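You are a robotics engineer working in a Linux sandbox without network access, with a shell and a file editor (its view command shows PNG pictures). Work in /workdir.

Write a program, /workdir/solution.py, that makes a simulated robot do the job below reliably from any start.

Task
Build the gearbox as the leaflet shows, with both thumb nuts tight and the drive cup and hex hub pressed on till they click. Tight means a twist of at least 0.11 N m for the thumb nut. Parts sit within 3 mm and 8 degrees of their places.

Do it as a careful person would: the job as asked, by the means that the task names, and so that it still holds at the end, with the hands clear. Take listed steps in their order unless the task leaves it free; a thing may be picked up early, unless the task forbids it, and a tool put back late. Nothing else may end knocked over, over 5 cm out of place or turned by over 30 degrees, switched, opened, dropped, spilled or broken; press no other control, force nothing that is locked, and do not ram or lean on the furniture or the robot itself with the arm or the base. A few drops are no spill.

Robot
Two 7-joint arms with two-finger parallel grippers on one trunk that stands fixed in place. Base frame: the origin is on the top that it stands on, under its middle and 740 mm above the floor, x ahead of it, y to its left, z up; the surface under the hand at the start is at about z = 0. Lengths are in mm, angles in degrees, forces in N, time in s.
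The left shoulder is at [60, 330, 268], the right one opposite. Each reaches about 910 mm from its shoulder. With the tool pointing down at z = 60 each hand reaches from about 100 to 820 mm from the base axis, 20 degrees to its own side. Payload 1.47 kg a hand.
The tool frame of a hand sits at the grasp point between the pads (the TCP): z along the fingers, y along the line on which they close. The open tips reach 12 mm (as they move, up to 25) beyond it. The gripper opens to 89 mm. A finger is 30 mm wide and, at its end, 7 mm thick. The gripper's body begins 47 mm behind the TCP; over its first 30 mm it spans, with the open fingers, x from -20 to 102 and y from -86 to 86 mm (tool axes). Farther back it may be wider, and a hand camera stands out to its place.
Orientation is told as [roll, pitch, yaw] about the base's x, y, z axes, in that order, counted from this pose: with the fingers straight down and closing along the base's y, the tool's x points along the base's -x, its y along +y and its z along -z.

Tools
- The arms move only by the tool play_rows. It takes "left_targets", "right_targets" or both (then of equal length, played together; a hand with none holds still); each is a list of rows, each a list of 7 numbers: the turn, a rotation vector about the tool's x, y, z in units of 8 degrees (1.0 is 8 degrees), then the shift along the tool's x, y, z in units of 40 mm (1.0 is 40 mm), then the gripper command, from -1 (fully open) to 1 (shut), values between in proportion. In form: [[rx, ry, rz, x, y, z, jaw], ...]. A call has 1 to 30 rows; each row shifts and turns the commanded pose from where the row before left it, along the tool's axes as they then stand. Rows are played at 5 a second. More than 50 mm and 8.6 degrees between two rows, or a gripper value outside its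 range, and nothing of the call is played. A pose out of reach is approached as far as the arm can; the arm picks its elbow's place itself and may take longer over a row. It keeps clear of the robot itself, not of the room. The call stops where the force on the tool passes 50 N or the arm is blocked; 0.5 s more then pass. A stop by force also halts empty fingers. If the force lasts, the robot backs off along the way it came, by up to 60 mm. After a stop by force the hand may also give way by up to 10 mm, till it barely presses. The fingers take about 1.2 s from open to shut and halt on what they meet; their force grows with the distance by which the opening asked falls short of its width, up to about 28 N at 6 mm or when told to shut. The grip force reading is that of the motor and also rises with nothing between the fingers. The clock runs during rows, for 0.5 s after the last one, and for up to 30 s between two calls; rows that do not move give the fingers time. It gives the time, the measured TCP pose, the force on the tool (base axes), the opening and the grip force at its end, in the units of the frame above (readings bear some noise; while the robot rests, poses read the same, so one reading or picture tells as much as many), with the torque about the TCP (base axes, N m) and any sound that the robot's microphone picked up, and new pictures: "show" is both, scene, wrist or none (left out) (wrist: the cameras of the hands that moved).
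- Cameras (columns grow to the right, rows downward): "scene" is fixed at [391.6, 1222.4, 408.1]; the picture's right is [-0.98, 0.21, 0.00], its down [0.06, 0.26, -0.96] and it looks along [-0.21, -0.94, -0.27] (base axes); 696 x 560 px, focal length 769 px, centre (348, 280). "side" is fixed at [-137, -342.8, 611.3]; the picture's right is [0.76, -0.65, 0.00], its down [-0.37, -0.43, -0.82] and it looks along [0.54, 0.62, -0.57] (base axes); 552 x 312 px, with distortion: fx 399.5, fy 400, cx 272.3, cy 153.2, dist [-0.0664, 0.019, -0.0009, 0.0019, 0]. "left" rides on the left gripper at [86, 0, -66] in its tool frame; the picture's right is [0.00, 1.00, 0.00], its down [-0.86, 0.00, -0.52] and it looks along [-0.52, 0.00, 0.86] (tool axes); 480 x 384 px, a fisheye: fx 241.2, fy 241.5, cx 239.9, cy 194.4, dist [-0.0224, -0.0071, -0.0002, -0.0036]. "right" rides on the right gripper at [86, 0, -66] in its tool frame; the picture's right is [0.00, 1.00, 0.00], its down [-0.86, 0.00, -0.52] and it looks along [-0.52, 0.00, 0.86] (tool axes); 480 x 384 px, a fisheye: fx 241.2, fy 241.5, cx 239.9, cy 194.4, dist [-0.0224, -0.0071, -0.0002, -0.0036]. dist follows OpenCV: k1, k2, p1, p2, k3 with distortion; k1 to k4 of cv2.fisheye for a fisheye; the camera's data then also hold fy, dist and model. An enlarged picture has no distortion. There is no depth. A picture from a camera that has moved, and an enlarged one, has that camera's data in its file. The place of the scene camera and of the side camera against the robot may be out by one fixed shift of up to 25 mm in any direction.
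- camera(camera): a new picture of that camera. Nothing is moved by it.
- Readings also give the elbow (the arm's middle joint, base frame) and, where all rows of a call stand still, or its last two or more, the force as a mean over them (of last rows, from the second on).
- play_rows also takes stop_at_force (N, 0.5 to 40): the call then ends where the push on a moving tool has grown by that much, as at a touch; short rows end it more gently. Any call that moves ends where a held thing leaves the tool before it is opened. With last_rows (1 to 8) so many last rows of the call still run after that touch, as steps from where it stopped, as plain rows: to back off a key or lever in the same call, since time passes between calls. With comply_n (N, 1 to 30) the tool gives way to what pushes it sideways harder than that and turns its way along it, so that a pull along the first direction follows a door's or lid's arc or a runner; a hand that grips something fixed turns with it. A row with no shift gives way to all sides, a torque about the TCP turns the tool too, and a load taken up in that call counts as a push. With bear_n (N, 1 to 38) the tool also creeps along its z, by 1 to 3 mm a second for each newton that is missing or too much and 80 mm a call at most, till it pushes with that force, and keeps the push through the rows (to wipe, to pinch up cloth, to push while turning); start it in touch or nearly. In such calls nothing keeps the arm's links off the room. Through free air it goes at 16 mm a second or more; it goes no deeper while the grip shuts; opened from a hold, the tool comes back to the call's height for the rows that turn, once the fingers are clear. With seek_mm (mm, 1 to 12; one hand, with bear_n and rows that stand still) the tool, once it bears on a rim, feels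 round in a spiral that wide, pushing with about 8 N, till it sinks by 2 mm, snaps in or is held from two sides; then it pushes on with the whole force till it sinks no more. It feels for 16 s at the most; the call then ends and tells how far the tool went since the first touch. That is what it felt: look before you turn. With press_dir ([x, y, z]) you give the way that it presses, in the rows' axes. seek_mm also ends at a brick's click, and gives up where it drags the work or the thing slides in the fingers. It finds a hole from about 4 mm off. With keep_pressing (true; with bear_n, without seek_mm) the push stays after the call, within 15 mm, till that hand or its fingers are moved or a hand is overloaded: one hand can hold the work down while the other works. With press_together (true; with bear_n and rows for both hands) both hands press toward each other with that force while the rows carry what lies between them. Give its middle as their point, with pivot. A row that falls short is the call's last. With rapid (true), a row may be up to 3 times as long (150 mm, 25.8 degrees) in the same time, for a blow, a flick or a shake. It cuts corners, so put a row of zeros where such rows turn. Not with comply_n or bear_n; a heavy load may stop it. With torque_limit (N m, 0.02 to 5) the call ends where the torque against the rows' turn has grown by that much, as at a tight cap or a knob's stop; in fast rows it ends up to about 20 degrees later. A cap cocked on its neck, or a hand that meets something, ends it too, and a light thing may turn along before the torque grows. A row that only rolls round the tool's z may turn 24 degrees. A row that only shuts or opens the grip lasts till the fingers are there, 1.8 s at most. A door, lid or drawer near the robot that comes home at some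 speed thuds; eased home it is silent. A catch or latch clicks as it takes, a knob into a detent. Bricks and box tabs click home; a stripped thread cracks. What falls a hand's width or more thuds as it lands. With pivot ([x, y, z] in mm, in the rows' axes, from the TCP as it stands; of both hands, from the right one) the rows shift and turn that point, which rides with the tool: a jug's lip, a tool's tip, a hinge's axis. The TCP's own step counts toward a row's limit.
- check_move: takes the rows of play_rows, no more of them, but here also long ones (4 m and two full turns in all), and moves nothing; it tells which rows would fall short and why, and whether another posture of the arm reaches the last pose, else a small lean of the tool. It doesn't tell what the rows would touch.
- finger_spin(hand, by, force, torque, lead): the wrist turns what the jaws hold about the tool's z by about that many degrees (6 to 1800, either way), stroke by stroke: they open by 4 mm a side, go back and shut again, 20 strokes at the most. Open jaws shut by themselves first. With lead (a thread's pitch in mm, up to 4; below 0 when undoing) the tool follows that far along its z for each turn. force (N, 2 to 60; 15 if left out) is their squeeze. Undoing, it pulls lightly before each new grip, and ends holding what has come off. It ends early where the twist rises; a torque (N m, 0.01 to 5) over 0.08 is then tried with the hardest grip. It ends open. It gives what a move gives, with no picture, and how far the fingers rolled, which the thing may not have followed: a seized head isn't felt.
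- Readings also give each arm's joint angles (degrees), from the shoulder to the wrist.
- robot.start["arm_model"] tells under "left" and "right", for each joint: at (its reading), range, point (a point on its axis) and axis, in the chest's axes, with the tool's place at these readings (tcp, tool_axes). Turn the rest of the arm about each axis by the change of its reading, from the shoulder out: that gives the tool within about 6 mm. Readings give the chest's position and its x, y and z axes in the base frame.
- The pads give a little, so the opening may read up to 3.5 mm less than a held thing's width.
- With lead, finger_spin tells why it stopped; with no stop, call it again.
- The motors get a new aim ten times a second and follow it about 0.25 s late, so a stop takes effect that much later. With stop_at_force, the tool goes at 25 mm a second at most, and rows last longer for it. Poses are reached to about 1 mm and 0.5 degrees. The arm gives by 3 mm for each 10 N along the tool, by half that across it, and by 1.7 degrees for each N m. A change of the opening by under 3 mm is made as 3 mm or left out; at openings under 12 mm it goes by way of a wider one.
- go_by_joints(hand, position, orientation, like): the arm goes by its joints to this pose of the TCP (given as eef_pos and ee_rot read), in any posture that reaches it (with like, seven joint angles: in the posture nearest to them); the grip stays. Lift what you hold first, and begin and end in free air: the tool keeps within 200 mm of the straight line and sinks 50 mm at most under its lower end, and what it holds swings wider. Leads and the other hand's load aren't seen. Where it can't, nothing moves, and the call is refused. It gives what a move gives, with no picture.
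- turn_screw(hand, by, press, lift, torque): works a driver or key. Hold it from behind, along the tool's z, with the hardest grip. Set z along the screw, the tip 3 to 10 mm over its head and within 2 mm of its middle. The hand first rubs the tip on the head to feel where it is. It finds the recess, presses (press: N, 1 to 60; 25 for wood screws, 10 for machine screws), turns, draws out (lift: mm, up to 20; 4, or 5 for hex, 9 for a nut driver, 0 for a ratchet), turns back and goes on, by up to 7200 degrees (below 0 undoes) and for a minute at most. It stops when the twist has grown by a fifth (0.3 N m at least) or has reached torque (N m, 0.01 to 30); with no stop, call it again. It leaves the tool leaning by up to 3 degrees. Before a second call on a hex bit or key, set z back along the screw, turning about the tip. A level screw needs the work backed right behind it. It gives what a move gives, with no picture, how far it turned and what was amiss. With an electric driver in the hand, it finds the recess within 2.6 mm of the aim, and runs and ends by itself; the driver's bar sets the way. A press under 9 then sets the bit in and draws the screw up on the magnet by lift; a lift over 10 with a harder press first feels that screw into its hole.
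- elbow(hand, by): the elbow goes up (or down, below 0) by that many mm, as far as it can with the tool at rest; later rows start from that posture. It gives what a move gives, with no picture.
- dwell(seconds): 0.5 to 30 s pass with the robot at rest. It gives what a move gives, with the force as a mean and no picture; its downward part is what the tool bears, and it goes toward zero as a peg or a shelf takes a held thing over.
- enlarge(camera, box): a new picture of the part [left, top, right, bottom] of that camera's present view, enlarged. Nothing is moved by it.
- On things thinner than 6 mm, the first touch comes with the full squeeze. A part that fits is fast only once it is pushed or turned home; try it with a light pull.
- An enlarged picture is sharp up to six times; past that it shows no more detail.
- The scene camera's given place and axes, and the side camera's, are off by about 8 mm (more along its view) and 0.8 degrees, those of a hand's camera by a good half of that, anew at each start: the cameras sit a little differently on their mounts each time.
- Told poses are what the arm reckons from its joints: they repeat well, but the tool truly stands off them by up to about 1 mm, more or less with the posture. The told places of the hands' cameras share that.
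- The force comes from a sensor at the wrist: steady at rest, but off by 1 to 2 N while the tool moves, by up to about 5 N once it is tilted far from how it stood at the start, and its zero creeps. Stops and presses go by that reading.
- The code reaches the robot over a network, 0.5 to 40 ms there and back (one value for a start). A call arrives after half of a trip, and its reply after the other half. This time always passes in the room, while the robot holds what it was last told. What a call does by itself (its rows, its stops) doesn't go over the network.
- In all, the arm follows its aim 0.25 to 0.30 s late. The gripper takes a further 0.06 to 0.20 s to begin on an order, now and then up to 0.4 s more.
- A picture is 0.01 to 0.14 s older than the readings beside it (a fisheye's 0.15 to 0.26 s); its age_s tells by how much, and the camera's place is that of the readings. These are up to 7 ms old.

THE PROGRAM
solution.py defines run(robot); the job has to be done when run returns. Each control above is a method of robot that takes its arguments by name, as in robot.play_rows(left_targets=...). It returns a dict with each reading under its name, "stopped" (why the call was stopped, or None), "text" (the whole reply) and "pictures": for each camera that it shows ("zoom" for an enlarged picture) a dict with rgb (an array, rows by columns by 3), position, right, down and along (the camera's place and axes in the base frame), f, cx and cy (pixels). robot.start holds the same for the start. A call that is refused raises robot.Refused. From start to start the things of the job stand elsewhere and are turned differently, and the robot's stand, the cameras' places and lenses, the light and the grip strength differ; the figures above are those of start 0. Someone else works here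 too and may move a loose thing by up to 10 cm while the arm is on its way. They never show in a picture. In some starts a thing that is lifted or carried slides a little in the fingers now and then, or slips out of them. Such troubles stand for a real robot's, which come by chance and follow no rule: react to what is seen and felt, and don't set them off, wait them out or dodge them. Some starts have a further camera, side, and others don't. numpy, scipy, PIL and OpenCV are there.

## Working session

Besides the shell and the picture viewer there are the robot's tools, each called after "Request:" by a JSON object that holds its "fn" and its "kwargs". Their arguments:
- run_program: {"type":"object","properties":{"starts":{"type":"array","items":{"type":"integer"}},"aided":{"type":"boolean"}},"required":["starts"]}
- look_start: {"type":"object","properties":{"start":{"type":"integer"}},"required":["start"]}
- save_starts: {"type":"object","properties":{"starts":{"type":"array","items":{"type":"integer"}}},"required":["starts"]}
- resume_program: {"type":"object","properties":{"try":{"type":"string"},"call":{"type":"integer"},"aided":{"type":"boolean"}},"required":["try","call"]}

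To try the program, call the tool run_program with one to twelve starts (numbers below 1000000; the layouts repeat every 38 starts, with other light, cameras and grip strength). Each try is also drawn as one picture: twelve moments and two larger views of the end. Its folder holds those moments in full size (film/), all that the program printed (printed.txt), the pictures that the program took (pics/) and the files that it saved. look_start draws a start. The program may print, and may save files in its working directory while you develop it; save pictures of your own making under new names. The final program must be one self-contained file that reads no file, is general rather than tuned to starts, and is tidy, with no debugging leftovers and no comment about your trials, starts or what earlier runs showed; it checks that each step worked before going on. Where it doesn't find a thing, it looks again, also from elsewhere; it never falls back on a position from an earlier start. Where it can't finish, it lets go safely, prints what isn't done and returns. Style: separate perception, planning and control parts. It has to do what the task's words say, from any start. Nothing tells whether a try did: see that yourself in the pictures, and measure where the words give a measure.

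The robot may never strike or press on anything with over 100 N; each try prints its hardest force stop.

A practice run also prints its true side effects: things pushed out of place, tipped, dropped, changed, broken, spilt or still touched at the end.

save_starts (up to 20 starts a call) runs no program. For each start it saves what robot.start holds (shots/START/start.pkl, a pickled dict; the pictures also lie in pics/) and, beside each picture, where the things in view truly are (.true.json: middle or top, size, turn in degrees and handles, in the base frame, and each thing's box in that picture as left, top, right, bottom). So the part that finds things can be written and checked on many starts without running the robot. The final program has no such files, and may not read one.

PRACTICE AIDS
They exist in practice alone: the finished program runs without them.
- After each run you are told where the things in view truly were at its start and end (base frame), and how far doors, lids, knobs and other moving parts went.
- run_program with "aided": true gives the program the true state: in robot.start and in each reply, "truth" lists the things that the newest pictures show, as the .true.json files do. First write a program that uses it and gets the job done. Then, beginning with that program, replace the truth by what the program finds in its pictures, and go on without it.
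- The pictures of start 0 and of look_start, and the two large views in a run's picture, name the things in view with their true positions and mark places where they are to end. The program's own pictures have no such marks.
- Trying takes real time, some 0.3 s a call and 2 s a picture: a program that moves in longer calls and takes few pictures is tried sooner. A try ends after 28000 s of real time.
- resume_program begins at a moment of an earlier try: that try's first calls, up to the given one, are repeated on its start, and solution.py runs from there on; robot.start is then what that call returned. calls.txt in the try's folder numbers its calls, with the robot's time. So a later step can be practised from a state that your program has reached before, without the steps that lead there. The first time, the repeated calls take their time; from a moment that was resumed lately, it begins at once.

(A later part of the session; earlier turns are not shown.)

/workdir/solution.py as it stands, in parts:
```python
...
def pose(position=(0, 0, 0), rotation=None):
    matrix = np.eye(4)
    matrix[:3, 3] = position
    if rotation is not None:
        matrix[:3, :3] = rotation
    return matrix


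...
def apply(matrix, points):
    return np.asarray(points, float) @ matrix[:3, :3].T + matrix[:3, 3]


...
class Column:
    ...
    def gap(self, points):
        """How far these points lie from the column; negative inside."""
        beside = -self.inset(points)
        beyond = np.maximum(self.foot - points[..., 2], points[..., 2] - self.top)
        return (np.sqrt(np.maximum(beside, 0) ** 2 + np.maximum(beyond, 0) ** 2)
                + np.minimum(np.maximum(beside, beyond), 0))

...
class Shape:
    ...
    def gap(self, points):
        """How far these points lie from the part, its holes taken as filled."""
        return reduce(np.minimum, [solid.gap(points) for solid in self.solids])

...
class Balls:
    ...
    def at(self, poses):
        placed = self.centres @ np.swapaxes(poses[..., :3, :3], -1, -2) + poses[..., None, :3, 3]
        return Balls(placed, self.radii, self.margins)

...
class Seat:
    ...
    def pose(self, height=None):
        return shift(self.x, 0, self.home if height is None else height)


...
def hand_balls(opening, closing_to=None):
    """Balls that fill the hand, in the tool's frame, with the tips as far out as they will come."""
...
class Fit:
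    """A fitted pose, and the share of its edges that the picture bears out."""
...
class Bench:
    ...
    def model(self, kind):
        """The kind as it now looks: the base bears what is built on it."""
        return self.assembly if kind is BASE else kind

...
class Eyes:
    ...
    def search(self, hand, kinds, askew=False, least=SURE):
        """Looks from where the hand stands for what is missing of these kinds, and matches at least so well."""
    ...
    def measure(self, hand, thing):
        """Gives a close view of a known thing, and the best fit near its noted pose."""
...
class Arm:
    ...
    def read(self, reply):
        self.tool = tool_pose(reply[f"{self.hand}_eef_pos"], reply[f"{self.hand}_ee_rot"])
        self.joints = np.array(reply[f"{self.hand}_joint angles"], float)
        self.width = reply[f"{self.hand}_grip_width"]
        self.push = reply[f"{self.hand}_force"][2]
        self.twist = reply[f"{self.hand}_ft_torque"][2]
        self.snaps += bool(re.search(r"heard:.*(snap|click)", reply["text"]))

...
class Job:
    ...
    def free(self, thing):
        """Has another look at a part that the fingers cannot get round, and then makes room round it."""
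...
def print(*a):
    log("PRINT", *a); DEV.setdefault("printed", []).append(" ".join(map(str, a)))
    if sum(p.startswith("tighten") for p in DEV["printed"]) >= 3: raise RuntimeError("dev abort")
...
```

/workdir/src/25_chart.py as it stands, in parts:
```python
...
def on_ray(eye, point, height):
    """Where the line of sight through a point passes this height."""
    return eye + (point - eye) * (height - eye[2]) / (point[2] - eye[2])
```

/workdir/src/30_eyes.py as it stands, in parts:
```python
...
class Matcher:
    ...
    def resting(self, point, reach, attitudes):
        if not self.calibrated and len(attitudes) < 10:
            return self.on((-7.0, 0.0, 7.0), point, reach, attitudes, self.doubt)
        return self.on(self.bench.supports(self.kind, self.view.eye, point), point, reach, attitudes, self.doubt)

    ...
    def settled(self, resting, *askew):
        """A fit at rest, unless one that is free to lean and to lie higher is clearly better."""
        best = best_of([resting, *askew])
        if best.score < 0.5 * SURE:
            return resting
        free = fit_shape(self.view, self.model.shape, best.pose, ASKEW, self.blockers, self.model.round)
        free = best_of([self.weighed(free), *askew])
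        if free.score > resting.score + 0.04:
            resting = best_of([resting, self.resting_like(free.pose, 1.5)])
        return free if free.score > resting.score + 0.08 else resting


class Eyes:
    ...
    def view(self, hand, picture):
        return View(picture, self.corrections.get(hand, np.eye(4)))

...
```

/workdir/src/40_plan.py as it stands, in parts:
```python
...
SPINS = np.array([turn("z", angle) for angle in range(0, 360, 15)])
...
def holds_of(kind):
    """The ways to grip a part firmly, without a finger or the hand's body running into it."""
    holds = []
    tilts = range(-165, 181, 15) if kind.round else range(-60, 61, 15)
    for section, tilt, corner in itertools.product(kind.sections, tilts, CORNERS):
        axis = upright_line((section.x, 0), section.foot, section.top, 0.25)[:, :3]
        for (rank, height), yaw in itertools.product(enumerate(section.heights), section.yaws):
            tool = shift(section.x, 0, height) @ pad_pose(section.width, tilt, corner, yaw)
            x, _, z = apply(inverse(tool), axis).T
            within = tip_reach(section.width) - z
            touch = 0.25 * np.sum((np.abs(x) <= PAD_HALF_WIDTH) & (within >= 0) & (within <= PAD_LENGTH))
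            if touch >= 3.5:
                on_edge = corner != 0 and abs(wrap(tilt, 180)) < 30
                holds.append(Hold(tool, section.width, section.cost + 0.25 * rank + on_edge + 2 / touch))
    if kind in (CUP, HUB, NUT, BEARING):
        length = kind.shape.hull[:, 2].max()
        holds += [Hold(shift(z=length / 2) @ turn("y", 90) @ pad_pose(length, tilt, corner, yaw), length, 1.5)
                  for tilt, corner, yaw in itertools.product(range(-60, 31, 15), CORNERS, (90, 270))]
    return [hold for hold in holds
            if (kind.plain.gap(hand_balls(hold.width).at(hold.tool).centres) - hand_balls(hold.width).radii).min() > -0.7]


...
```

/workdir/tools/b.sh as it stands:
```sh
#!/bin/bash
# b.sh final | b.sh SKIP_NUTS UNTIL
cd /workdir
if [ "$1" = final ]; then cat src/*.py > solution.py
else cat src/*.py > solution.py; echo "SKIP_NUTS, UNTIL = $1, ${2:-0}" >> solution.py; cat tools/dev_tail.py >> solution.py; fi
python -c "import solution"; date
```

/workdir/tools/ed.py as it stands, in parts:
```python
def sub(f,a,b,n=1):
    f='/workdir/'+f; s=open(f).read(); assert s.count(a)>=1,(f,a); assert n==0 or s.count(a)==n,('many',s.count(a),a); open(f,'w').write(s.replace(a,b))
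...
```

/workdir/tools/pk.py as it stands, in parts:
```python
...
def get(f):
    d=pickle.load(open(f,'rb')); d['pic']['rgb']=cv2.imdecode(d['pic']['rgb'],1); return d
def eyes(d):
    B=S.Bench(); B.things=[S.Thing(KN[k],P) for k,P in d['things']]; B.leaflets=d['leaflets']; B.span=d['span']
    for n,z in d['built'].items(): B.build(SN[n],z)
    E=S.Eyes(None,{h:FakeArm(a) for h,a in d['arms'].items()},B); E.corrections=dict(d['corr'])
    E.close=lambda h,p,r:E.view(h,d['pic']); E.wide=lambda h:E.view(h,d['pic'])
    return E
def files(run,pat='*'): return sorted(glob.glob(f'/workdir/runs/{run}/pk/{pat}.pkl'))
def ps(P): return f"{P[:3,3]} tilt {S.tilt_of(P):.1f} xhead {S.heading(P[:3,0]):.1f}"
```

```bash
cd /workdir && cat src/20_view.py; grep calibration runs/038_start117/log.txt | cut -c1-200; cat tools/ov.py tools/pk.py
```

```text
# ======================================================================================
# Perception: pictures, and fitting a shape to their edges
# ======================================================================================

class View:
    """A picture together with its camera."""

    def __init__(self, picture, correction=np.eye(4)):
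        axes = np.column_stack([picture[key] for key in ("right", "down", "along")])
        self.told = pose(picture["position"], Rotation.from_matrix(axes).as_matrix())
        self.pose = self.told @ correction
        self.rgb = np.asarray(picture["rgb"], np.float32)
        self.smooth = cv2.GaussianBlur(self.rgb, (0, 0), 0.8)
        self.height, self.width = self.rgb.shape[:2]
        self.focal = np.array([picture["f"], picture.get("fy", picture["f"])], float)
        self.centre = np.array([picture["cx"], picture["cy"]], float) - 0.5
        self.model, self.dist = picture.get("model"), picture.get("dist")
        grain = np.linalg.norm(self.smooth[::4, 2::4] - self.smooth[::4, :-2:4], axis=2)
        self.grain = max(0.4, float(np.median(grain)) / 2)
        self.maps = {}

    @property
    def eye(self):
        return self.pose[:3, 3]

    def pixels(self, local):
        """Where points given in the camera's frame show."""
        if self.model == "fisheye":
            off = np.maximum(np.hypot(local[..., 0], local[..., 1]), 1e-9)
            angle = np.minimum(np.arctan2(off, local[..., 2]), 1.45)
            bent = angle * (1 + sum(k * angle ** (2 * i + 2) for i, k in enumerate(self.dist)))
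            flat = local[..., :2] * (bent / off)[..., None]
        else:
            flat = local[..., :2] / np.maximum(local[..., 2:], 1e-3)
        return flat * self.focal + self.centre

    def project(self, points):
        return self.pixels(apply(inverse(self.pose), points))

    def inside(self, pixels, border=2):
        return np.all((pixels >= border)
                      & (pixels < np.array([self.width, self.height]) - 1 - border), axis=-1)

    def scale_at(self, point):
        """Pixels for each mm at this point, in an enlarged picture."""
        return self.focal[0] / max(30.0, (point - self.eye) @ self.pose[:3, 2])

    def sample(self, pixels):
        pixels = np.asarray(pixels, np.float32)
        return cv2.remap(self.smooth, pixels[..., 0], pixels[..., 1], cv2.INTER_LINEAR,
                         borderMode=cv2.BORDER_REPLICATE)

    def edge_maps(self, shrink):
        """How strong an edge the shrunk picture has at each pixel, for eight directions."""
        if shrink in self.maps:
            return self.maps[shrink]
        small = cv2.resize(self.rgb, None, fx=shrink, fy=shrink, interpolation=cv2.INTER_AREA)
        small = cv2.GaussianBlur(np.log(small + 25), (0, 0), 0.7)
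        dx, dy = (cv2.Sobel(small, cv2.CV_32F, *order) / 8 for order in ((1, 0), (0, 1)))
        maps = []
        for cos, sin in polygon(16, 1.0)[:8].astype(np.float32):
            across = np.linalg.norm(cos * dx + sin * dy, axis=2)
            along = np.linalg.norm(cos * dy - sin * dx, axis=2)
            strength = np.maximum(across - along, 0) ** 2
            strength /= strength + 0.04 ** 2
            maps.append(cv2.GaussianBlur(strength, (0, 0), 0.7)
                        - 0.7 * cv2.GaussianBlur(strength, (0, 0), 4))
        self.maps[shrink] = np.array(maps)
        return self.maps[shrink]


def drawn_edges(view, shape, local, blockers=(), every=1):
    """The edge points of a shape at this pose in the camera's frame that show in the view.

    Gives the points, their pixels and the edges' normals in the picture.
    """
    edges = shape.seen_edges(inverse(local)[:3, 3], every)
    points = apply(local, edges[:, :3])
    pixels = view.pixels(points)
    along = view.pixels(points + 0.1 * edges[:, 3:] @ local[:3, :3].T) - pixels
    keep = view.inside(pixels, 4)
    for other, where in blockers:
        to_other = inverse(where) @ view.pose
        keep[keep] = ~other.hides(apply(to_other, points[keep]), to_other[:3, 3], margin=0.4)
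    return edges[keep, :3], pixels[keep], unit(along[keep, ::-1] * (1, -1))


def nearest_edges(view, pixels, normals, reach):
    """For each pixel, the offset along its normal to a picture edge, and that edge's worth."""
    steps = np.arange(-np.ceil(2 * reach) - 2, np.ceil(2 * reach) + 2.5, 1.0)
    line = pixels[:, None] + normals[:, None] * steps[:, None]
    side = 1.5 * normals[:, None, ::-1] * (1, -1)
    before, after = view.sample(line - side), view.sample(line + side)
    colours = (before + view.sample(line) + after) / 3
    slope = np.linalg.norm(colours[:, 2:] - colours[:, :-2], axis=2) / 2
    askew = np.linalg.norm(after - before, axis=2)[:, 2:-2] / 3
    left, middle, right = slope[:, :-2], slope[:, 1:-1], slope[:, 2:]
    peak = (middle >= left) & (middle > right) & (askew < 0.7 * middle)
    worth = peak * middle ** 2 / (middle ** 2 + (2.5 * view.grain) ** 2)
    rank = worth * middle ** 0.35 * np.exp(-0.5 * (steps[2:-2] / reach) ** 2)
    best = np.arange(len(pixels)), rank.argmax(axis=1)
    bend = np.minimum(left[best] - 2 * middle[best] + right[best], -1e-6)
    offset = steps[2:-2][best[1]] + np.clip(0.5 * (left[best] - right[best]) / bend, -0.5, 0.5)
    return offset, worth[best]


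@dataclass
class Fit:
    """A fitted pose, and the share of its edges that the picture bears out."""
    pose: np.ndarray
    score: float


@dataclass(frozen=True, eq=False)
class Doubt:
    """How far a guess may be off: shifts along three axes and turns about them."""
    shifts: tuple
    turns: tuple
    axes: np.ndarray = field(default_factory=lambda: np.eye(3))

    def information(self, free_axis):
        covariance = np.diag(np.square(self.shifts + self.turns)).astype(float)
        covariance[3:, 3:] += 30 ** 2 * np.outer(free_axis @ self.axes, free_axis @ self.axes)
        return np.linalg.inv(covariance)


def borne_out(worths, normals):
    """The mean worth of some edges; less if those of one direction are lacking, as along a mere line."""
    weights = (normals @ polygon(16, 1.0)[:8].T) ** 8
    by_direction = (worths @ weights + 3 * worths.mean()) / (weights.sum(axis=0) + 3)
    return float(min(worths.mean(), 2 * by_direction.min()))


def fit_shape(view, shape, guess, doubt, blockers, spins=False):
    """Moves a guessed pose till the shape's edges lie on those of the picture."""
    frame = pose(apply(guess, shape.middle), doubt.axes)
    rest, camera = inverse(frame) @ guess, inverse(view.pose) @ frame
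    prior = doubt.information(guess[:3, 2] * spins)
    change, score = np.zeros(6), 0.0
    for reach in (1.1, 0.7, 0.5, 0.3, 0.2, 0.15):
        points, pixels, normals = drawn_edges(view, shape, camera @ nudge(change) @ rest, blockers)
        if len(points) < 25:
            return Fit(guess, 0.0)
        points = apply(rest, points)
        width = max(1.2, reach * view.scale_at(frame[:3, 3]))
        offset, worth = nearest_edges(view, pixels, normals, width)

        def misses(six):
            moved = view.pixels(apply(camera @ nudge(six), points))
            return np.sum((moved - pixels) * normals, axis=1) - offset

        slopes = np.column_stack([(misses(change + 0.01 * e) + offset) / 0.01 for e in np.eye(6)])
        matched = change
        for _ in range(5):
            now = slopes @ (change - matched) - offset
            weight = worth / (1 + (now / (0.6 * width)) ** 2) ** 2 / (2.5 * width) ** 2
            normal = slopes.T @ (slopes * weight[:, None]) + prior
            change = change - np.linalg.solve(normal, slopes.T @ (weight * now) + prior @ change)
        score = borne_out(worth * np.exp(-0.5 * (misses(change) / (0.8 * width)) ** 2), normals)
    shown = len(points) / max(1, len(drawn_edges(view, shape, camera @ nudge(change) @ rest)[0]))
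    return Fit(frame @ nudge(change) @ rest, score * min(1.0, shown / 0.4))


def colour_share(view, kind, where):
    """The share of a part's widest piece that shows in the part's colour, if it has this pose."""
    solid = max(kind.plain.solids, key=lambda solid: solid.radius ** 2 * (solid.top - solid.foot))
    inner = np.array([solid.rim(solid.foot + share * (solid.top - solid.foot), 0.3 * solid.radius)[:, :3]
                      for share in (0.2, 0.5, 0.8)])
    rgb = view.sample(view.project(apply(where, inner)))
    return float(kind.colour.likeness(rgb, np.median(view.rgb.mean(axis=2))).mean())


def best_of(fits):
    return max(fits, key=lambda fit: fit.score)


def sweep(view, shape, guesses, reach, cell, blockers, plane):
    """Slides each guessed pose over a plane to where its edges match best; the best come first."""
    shrink = min(1.0, round(1 / (cell * view.scale_at(apply(guesses[0], shape.middle))), 2))
    maps = view.edge_maps(shrink)
    steps = np.arange(-int(reach / cell / 1.2), reach / cell / 1.2) * cell * 1.2
    slides = np.stack(np.meshgrid(steps, steps), axis=-1).reshape(-1, 2)
    slides = slides[np.hypot(*slides.T) <= reach] @ plane
    moves = (slides @ view.pose[:3, :3]).astype(np.float32)
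    every = max(2, int(shape.size / 9))
    fits = []
    for guess in guesses:
        local = inverse(view.pose) @ guess
        points, _, normals = drawn_edges(view, shape, local, blockers, every)
        if len(points) >= 15:
            way = np.round(np.arctan2(normals[:, 1], normals[:, 0]) / np.pi * 8).astype(int) % 8
            pixels = view.pixels(apply(local, points).astype(np.float32) + moves[:, None])
            column, row = (np.clip((pixels[..., i] + 0.5) * shrink, 0, maps.shape[2 - i] - 1).astype(int)
                           for i in (0, 1))
            scores = maps[way, row, column].sum(axis=1) / (len(points) + 10)
            fits.append(Fit(pose(slides[scores.argmax()]) @ guess, float(scores.max())))
    return sorted(fits, key=lambda fit: -fit.score)


def rivals(kind, fits, count, apart):
    """Of these ranked fits, the first few at each tilt that differ in the way they point."""
    ways = {}
    for fit in fits:
        others = ways.setdefault(round(tilt_of(fit.pose) / 20), [])
        way = fit.pose[:3, 2 if kind.round else 0]
        if (fit.score > 0.5 * fits[0].score and len(others) < count
                and all(angle_between(way, other) >= apart for other in others)):
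            others.append(way)
            yield fit


def recognise(view, kind, guesses, reach, doubt, blockers):
    """The best fit of a part within reach of any guess, along the first two axes of the doubt."""
    plane = doubt.axes.T[:2]
    roughs = sweep(view, kind.plain, guesses, reach, np.clip(kind.shape.size / 30, 0.6, 1.5), blockers, plane)
    detailed = kind.round and kind.period > 0
    if detailed:
        phases = [turn("z", angle) for angle in np.arange(0, kind.period, min(kind.period / 3, 20))]
        roughs = [fit for rough in rivals(kind, roughs, 8, 0)
                  for fit in sweep(view, kind.shape, [rough.pose @ phase for phase in phases], 4.0, 0.5,
                                   blockers, plane)[:1]]
        roughs.sort(key=lambda fit: -fit.score)
    fits = [fit_shape(view, kind.shape, rough.pose, doubt, blockers, detailed)
            for rough in list(rivals(kind, roughs, 3, 4 if detailed else 15))[:5]]
    return best_of(fits + [Fit(guesses[0], 0.0)])


def orientations(kind, tilts):
    """The tilts and yaws at which to try a part."""
    if not kind.round:
        return [(0, yaw) for yaw in np.arange(0, kind.period or 360, 4)]
    return [(tilt, yaw) for tilt in tilts for yaw in (range(0, 360, 12) if tilt % 180 else (0,))]


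[  24    39s] calibration [2.25, 1.39, 3.83, 0.05, -0.02, -0.06] [273.   98.7   0. ] t0.0 h-114.6 miss 1.5
[  24    39s] calibration [2.9, 1.91, 3.2, 0.15, -0.14, -0.01] [273.4  98.9  -0. ] t0.0 h-114.7 miss 1.3
[  24    40s] calibration [2.26, 1.45, 3.74, 0.05, -0.01, -0.05] [273.1  98.7   0. ] t0.0 h-114.6 miss 1.4
[  36    63s] calibration [-4.14, -0.35, 4.51, -0.2, 0.11, 0.0] [274.   99.3   0. ] t0.0 h-115.4 miss 1.6
[  36    63s] calibration [-4.06, -0.29, 4.43, -0.19, 0.09, 0.01] [273.9  99.3   0. ] t0.0 h-115.4 miss 1.4
[  36    64s] calibration [-4.06, -0.28, 4.42, -0.19, 0.09, 0.01] [273.9  99.3   0. ] t0.0 h-115.4 miss 1.4
import sys,glob,cv2,numpy as np
run=sys.argv[1]; cols=int(sys.argv[2]); size=int(sys.argv[3])
fs=[f for a in sys.argv[4:] for f in sorted(glob.glob(f'/workdir/runs/{run}/ov/{int(a):04d}_*'))]
ims=[]
for f in fs:
    i=cv2.imread(f); s=size/max(i.shape[:2]); i=cv2.resize(i,None,fx=s,fy=s,interpolation=cv2.INTER_AREA)
    i=np.pad(i,((0,size-i.shape[0]),(0,size-i.shape[1]),(0,0))); cv2.putText(i,f.split('/')[-1][:-4],(4,16),0,0.5,(0,255,255),1); ims.append(i)
while len(ims)%cols: ims.append(np.zeros_like(ims[0]))
cv2.imwrite('/workdir/v/a.png',np.vstack([np.hstack(ims[k:k+cols]) for k in range(0,len(ims),cols)]))
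import sys; sys.path.insert(0,'/workdir/tools')
from vis import *
S=load(); np.set_printoptions(suppress=True,precision=2,linewidth=200)
KN={k.name:k for k in S.KINDS}; SN={s.name:s for s in S.SEATS}
class FakeArm:
    def __init__(s,d):
        s.tool,s.joints,s.width=d['tool'],d['joints'],d['width']
        s.load=d['load'] and S.Load(KN[d['load'][0]],KN[d['load'][0]],S.Hold(d['load'][1],d['load'][2]))
    shapes=S.Arm.shapes
def get(f):
    d=pickle.load(open(f,'rb')); d['pic']['rgb']=cv2.imdecode(d['pic']['rgb'],1); return d
def eyes(d):
    B=S.Bench(); B.things=[S.Thing(KN[k],P) for k,P in d['things']]; B.leaflets=d['leaflets']; B.span=d['span']
    for n,z in d['built'].items(): B.build(SN[n],z)
    E=S.Eyes(None,{h:FakeArm(a) for h,a in d['arms'].items()},B); E.corrections=dict(d['corr'])
    E.close=lambda h,p,r:E.view(h,d['pic']); E.wide=lambda h:E.view(h,d['pic'])
    return E
def files(run,pat='*'): return sorted(glob.glob(f'/workdir/runs/{run}/pk/{pat}.pkl'))
def ps(P): return f"{P[:3,3]} tilt {S.tilt_of(P):.1f} xhead {S.heading(P[:3,0]):.1f}"
```

```bash
cd /workdir && python tools/ov.py 038_start117 3 480 395 398 450 457 467 471 && cat src/27_bench.py
```

```text
SURE, CERTAIN = 0.4, 0.56
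KIT_LENGTH = 720.0


@dataclass(eq=False)
class Thing:
    """A loose thing on the bench, and how well it matched the picture in which it was found."""
    kind: Kind
    pose: np.ndarray
    score: float = 1.0


class Bench:
    """What is known of the bench: the loose things, the leaflets, and what is built on the base."""

    def __init__(self):
        self.things, self.ghosts, self.leaflets = [], [], []
        self.built = {}
        self.assembly = BASE
        self.span = None

    @property
    def base(self):
        return next(iter(self.all(BASE)), None)

    def all(self, kind):
        return [thing for thing in self.things if thing.kind is kind]

    def model(self, kind):
        """The kind as it now looks: the base bears what is built on it."""
        return self.assembly if kind is BASE else kind

    def heart(self, thing):
        return apply(thing.pose, self.model(thing.kind).heart)

    def missing(self, kind):
        return kind.count - len(self.all(kind)) - sum(seat.kind is kind for seat in self.built)

    def build(self, seat, height):
        """Notes the height of the foot of the part in this seat, or with None that it is empty."""
        self.built = {other: z for other, z in {**self.built, seat: height}.items() if z is not None}
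        stack = self.stack()
        self.assembly = replace(BASE, shape=stack, plain=stack, colour=(COVER if LID in self.built else BASE).colour)

    def adopt(self, seat):
        """Notes a loose part as built in if it already stands in this seat, and tells whether one does."""
        for thing in self.all(seat.kind):
            found = inverse(self.base.pose @ seat.pose(0)) @ thing.pose
            centred = np.hypot(*found[:2, 3]) < (5 if seat in NUTS + CAPS else 2)
            if centred and seat.home - 11 < found[2, 3] < seat.highest and tilt_of(found) < 6:
                self.things.remove(thing)
                self.build(seat, seat.home)
                return True
        return False

    def stack(self, without=None):
        """The shape of the base with the parts on it; those that can lean or turn are not drawn."""
        left_out = [without] + LOWER_BEARINGS * (LID in self.built)
        return Stack([(BASE.shape, np.zeros(3), True)]
                     + [(seat.kind.plain, seat.pose(z)[:3, 3], seat.kind in (BEARING, COVER))
                        for seat, z in self.built.items() if seat not in left_out])

    def stretch(self):
        """From where to where along the bench the kit is known to lie."""
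        ys = [self.heart(thing)[1] for thing in self.things] + list(self.span or ())
        return (min(ys), max(ys)) if ys else None

    def note_span(self):
        self.span = self.stretch()

    def outlying(self, ys):
        """How far beyond the kit's known stretch these places lie."""
        low, high = self.stretch() or (-np.inf, np.inf)
        return np.maximum(low - ys, ys - high).clip(0)

    def may_hold_kit(self, ys):
        """Which of these places are near enough to the rest of the kit for a part of it to lie there."""
        low, high = self.stretch() or (0, 0)
        return self.outlying(ys) < max(KIT_LENGTH - (high - low), 200)

    def supports(self, kind, eye, point):
        """The heights on which a part that is seen along this line may rest."""
        if kind is BASE or not kind.sections:
            return [0.0]
        heights, floor = {0.0, RACK_SHOULDER * (kind is BEARING)}, 0.0
        for thing in self.things:
            if not thing.kind.round and thing.kind is not kind and tilt_of(thing.pose) < 5:
                for solid in self.model(thing.kind).plain.solids:
                    inset = solid.inset(apply(inverse(thing.pose), on_ray(eye, point, solid.top + 5)))
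                    if solid.radius > 5.5 and inset > -6:
                        heights.add(solid.top)
                        floor = max(floor, solid.top * (inset > 10))
        heights = {height for height in heights if height >= floor}
        for seat in SEATS if self.base else ():
            place = (self.base.pose @ seat.pose())[:3, 3]
            if seat.kind is kind and distance(on_ray(eye, point, seat.home + kind.heart[2]), place) < 12 + kind.heart[2]:
                heights.add(seat.home)
        return sorted(heights, reverse=True)

    def misfit(self, kind, where):
        """How far a part at this pose would stick into something else, or float above everything."""
        points = apply(where, kind.flesh)
        return abs(np.max([-points[:, 2]] + [self.model(thing.kind).plain.depth(apply(inverse(thing.pose), points))
                                             for thing in self.things if thing.kind is not kind]))

    def buried(self, kind, where):
        """Whether a part at this pose would have its heart inside a nut or cap that is built in."""
        return any(seat.kind.plain.gap(apply(inverse(self.base.pose @ seat.pose(z)) @ where, kind.heart[None]))[0] < 0
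                   for seat, z in self.built.items() if self.base and seat in NUTS + CAPS)

    def note(self, thing):
        """Notes a thing that was seen, unless it is known. Where one proved false, it takes a better match."""
        def are_there(things):
            return sum(other.kind is thing.kind and distance(self.heart(other), self.heart(thing)) < thing.kind.shape.size
                       for other in things)

        built = [Thing(seat.kind, self.base.pose @ seat.pose(z)) for seat, z in self.built.items() if self.base]
        needed = min(SURE + 0.06 * are_there(self.ghosts), CERTAIN)
        if self.missing(thing.kind) and not are_there(self.things + built) and thing.score > needed:
            self.things.append(thing)

    def forget(self, thing):
        self.things.remove(thing)
        self.ghosts.append(thing)

    def near(self, thing, kinds):
        """The other things of these kinds that stand close to a thing."""
        hull = apply(thing.pose, thing.kind.plain.hull)
        return [other for other in self.things if other.kind in kinds and other is not thing
                and Obstacle(other.kind.plain, other.pose).gap(hull, np.inf).min() < 25]

    def loose(self, without=None):
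        return [Obstacle(self.model(thing.kind).plain, thing.pose, 0.0 if thing.kind is BASE else 1.0)
                for thing in self.things if thing is not without]

    def furniture(self):
        return [Obstacle(LEAFLET, leaflet, 6.0) for leaflet in self.leaflets] + TRUNK

    def unknown(self):
        """The room that the hands keep out of, since no picture has shown it to be empty."""
        far = 1500.0
        low, high = self.span or ((self.heart(self.base)[1] + way * 60 for way in (-1, 1)) if self.base else (0, 0))
        blocks = [((-far, high + 110, 0), (far, far, 145)), ((-far, -far, 0), (far, low - 160, 145)),
                  ((-far, -far, 0), (far, min(-455, low - 450), far)), ((735, -far, 0), (far, far, far))]
        if not self.span:
            blocks.append(((-far, -far, 0), (far, far, 70 if self.base else 145)))
        if not self.leaflets:
            blocks.append(((425, -far, 0), (far, far, 280)))
        return [Obstacle(Block(*corners)) for corners in blocks]
```

View /workdir/v/a.png

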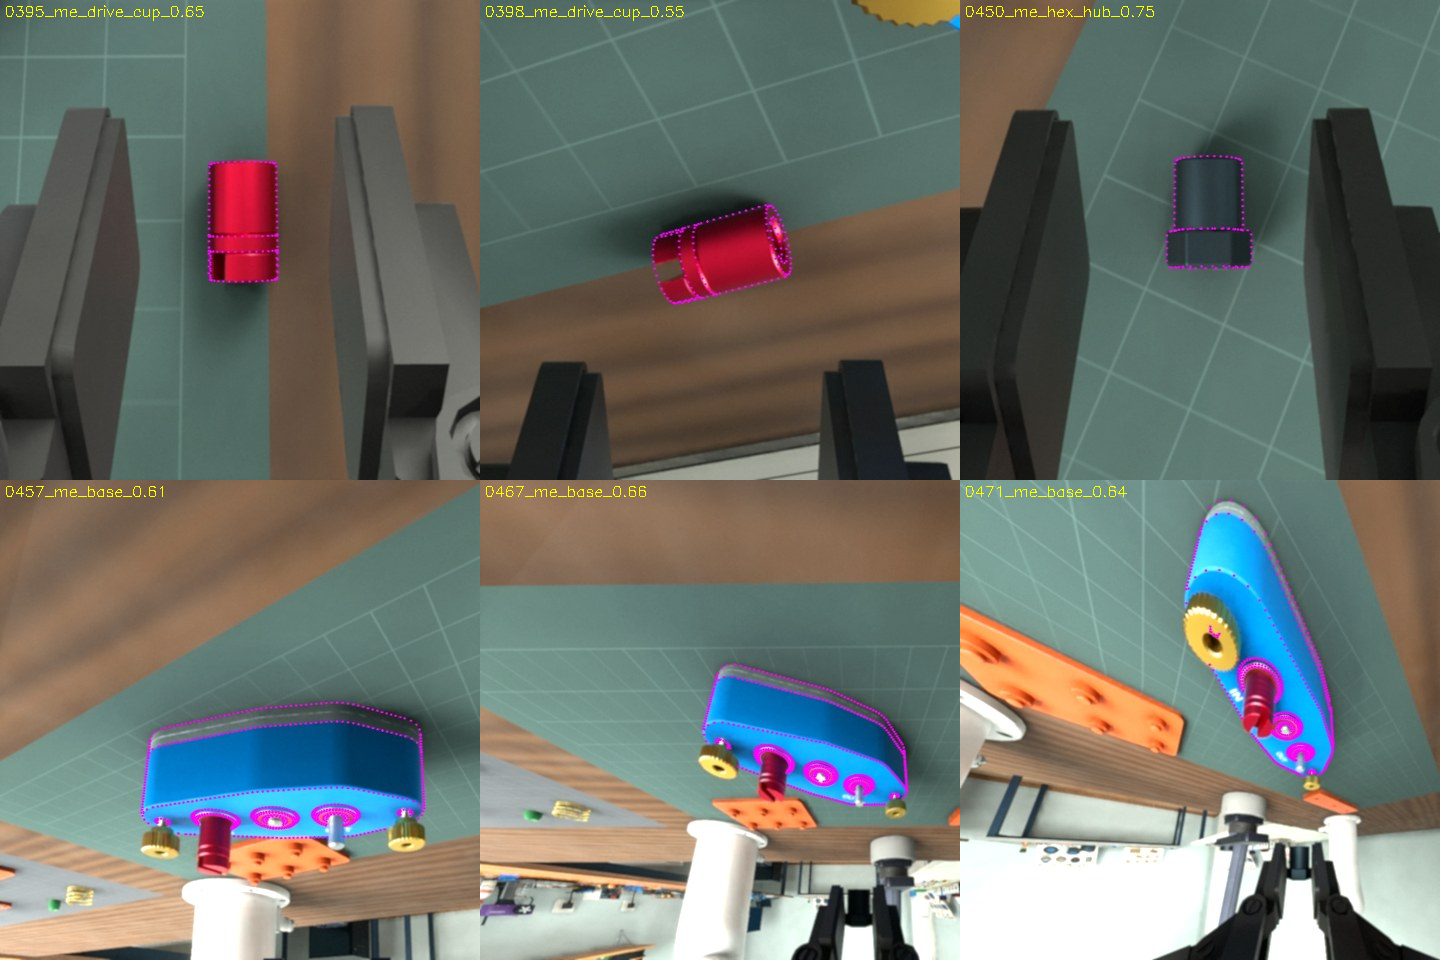

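```bash
cd /workdir && cat tools/ed.py && cat src/25_chart.py | head -20 && python - <<'E'
import sys; sys.path.insert(0,'tools')
from ed import *
sub('src/30_eyes.py','''        return free if free.score > resting.score + 0.08 else resting
''','''        return self.surfaced(free) if free.score > resting.score + 0.08 else resting

    def surfaced(self, fit):
        """The fit, drawn toward the eye if it lies in the bench: a picture tells the distance poorly."""
        sunk = max(0.0, -apply(fit.pose, self.model.shape.hull)[:, 2].min()) * self.calibrated
        heart = apply(fit.pose, self.model.heart)
        return Fit(pose(on_ray(self.view.eye, heart, heart[2] + sunk) - heart) @ fit.pose, fit.score)
''')
sub('src/40_plan.py','''    return [hold for hold in holds
            if (kind.plain.gap(hand_balls(hold.width).at(hold.tool).centres) - hand_balls(hold.width).radii).min() > -0.7]
''','''    return [hold for hold in holds if hold_room(kind, hold) > -0.7]


def hold_room(kind, hold):
    """The least gap between a part and the hand that holds it, however a round part is spun."""
    balls = hand_balls(hold.width).at(SPINS[:4 if kind.round else 1] @ hold.tool)
    return (kind.plain.gap(balls.centres) - balls.radii).min()
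''')
E
python - <<'E'
import sys; sys.path.insert(0,'/workdir'); 
import solution as S
print({k.name:len(S.holds_of(k)) for k in S.KINDS if k.sections})
E
bash tools/b.sh final; python - <<'E'
import sys; sys.path.insert(0,'/workdir'); 
import solution as S
print({k.name:len(S.holds_of(k)) for k in S.KINDS if k.sections})
E
```

```text
def sub(f,a,b,n=1):
    f='/workdir/'+f; s=open(f).read(); assert s.count(a)>=1,(f,a); assert n==0 or s.count(a)==n,('many',s.count(a),a); open(f,'w').write(s.replace(a,b))
def block(f,start,end,new):
    f='/workdir/'+f; s=open(f).read(); assert s.count(start)==1,(s.count(start),start); i=s.index(start); j=s.index(end,i+len(start)) if end else len(s); open(f,'w').write(s[:i]+new+s[j:])
class Chart:
    """A wide picture laid flat on the bench, where things are spotted by their colour."""
    CELL = 2.0

    def __init__(self, view):
        self.eye = view.eye
        x, y = np.meshgrid(np.arange(-60, 660, self.CELL), self.eye[1] + np.arange(-520, 520, self.CELL),
                           indexing="ij")
        self.points = np.dstack([x, y, 0 * x])
        pixels = view.project(self.points)
        self.rgb = view.sample(pixels)
        self.seen = view.inside(pixels) & (np.linalg.norm(pixels - view.centre, axis=2) < view.focal[0])

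    def spots(self, kind):
        """Points of the bench behind which a thing of this kind may show; the likeliest come first."""
        radius = max(solid.radius for solid in kind.plain.solids) / self.CELL
        around = cv2.medianBlur(self.rgb.mean(axis=2).astype(np.uint8), 2 * int(np.clip(2.5 * radius, 14, 60)) + 1)
        likeness = (self.seen * kind.colour.likeness(self.rgb, around)).astype(np.float32)
        patch = (cv2.GaussianBlur(likeness, (0, 0), 0.55 * radius)
                 - cv2.GaussianBlur(likeness, (0, 0), 1.4 * radius))
{'cover': 52, 'base': 816, 'output gear': 132, 'cluster gear': 130, 'input gear': 111, 'drive cup': 258, 'thumb nut': 252, 'hex hub': 160, 'bearing': 104}
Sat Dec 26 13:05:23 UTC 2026
{'cover': 52, 'base': 816, 'output gear': 132, 'cluster gear': 130, 'input gear': 111, 'drive cup': 258, 'thumb nut': 252, 'hex hub': 151, 'bearing': 104}
```

```bash
cd /workdir && python - <<'E'
import sys; sys.path.insert(0,'tools')
from pk import *
for f in files('038_start117','0395*')+files('038_start117','0450*')+files('038_start117','0401*'):
    d=get(f); E=eyes(d); t=[t for t in E.bench.things if t.kind.name==d['kind']][0]; t.pose=d['was']
    v,fit=E.measure(d['hand'],t); print(f[-14:],round(fit.score,2),ps(fit.pose))
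E
awk 'length>120{print FILENAME":"FNR": "$0}' src/*.py
python - <<'E'
import ast,re
s=open('/workdir/solution.py').read(); t=ast.parse(s)
names=[]
for n in ast.walk(t):
    if isinstance(n,(ast.FunctionDef,ast.ClassDef)): names.append(n.name)
    if isinstance(n,(ast.Import,ast.ImportFrom)): names+= [a.asname or a.name for a in n.names]
for n in t.body:
    if isinstance(n,ast.Assign):
        for x in ast.walk(ast.Tuple(n.targets,ast.Store())):
            if isinstance(x,ast.Name): names.append(x.id)
print([n for n in set(names) if len(re.findall(r'\b'+n+r'\b',s))<2])
attrs=set(re.findall(r'self\.(\w+)',s)); print([a for a in attrs if len(re.findall(r'\.'+a+r'\b',s))<2 and not re.search(r'def '+a+r'\b',s)])
E
```

```text
pk/0395_me.pkl 0.65 [339.62  -7.11   7.89] tilt 89.5 xhead 0.7
pk/0450_me.pkl 0.75 [ 303.6  -153.15    7.8 ] tilt 84.1 xhead 164.5
pk/0401_me.pkl 0.61 [339.5   -7.05   7.89] tilt 88.6 xhead -0.0
src/17_body.py:86:                 swung[:, 6] = side * np.sign((joints if seeds is None else np.array(seeds))[cramped, 6]) * (self.high[6] - 1)
src/27_bench.py:96:             if seat.kind is kind and distance(on_ray(eye, point, seat.home + kind.heart[2]), place) < 12 + kind.heart[2]:
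src/27_bench.py:114:             return sum(other.kind is thing.kind and distance(self.heart(other), self.heart(thing)) < thing.kind.shape.size
src/40_plan.py:226:         tools = np.array([shift(*shoulder[:2], 350) @ turn("z", bearing * np.sign(shoulder[1])) @ shift(330) @ leaning(180)
src/40_plan.py:253:         return [(near * (1, 1, 0), reach) for reach in (290, 230, 400)] + [(point, reach) for reach in (400, 330) for point in grid]
src/40_plan.py:326:         return min(stops, default=None, key=lambda stop: stop.cost + effort(self.arms[stop.hand].joints, stop.above.joints))
src/40_plan.py:427:         away = np.array([np.linalg.norm((spots - arm.kinematics.shoulder)[:, :2], axis=1) for arm in self.arms.values()])
src/40_plan.py:429:         room = np.min([each.gap(spots + 5 * UP, np.inf) for each in self.fixtures() + self.bench.loose(without)], axis=0)
src/40_plan.py:476:         stops = [stop for stop in self.stops(hand, tools, NUT_OPENING, NUT_OPENING, obstacles) if abs(stop.at.joints[6]) < 160]
src/40_plan.py:554:         tools = np.array([pose(share * back + lift * UP) @ posture.tool for share, lift in ((0, 50), (0.5, 110), (1, 200))])
src/40_plan.py:571:         joints = start + random.random((400, 1)) * (goal - start) + random.normal(size=(400, 7)) * (25, 15, 5, 15, 5, 15, 60)
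['__add__']
['straight', 'shifts', 'saturation', 'turns', 'brightness']
```

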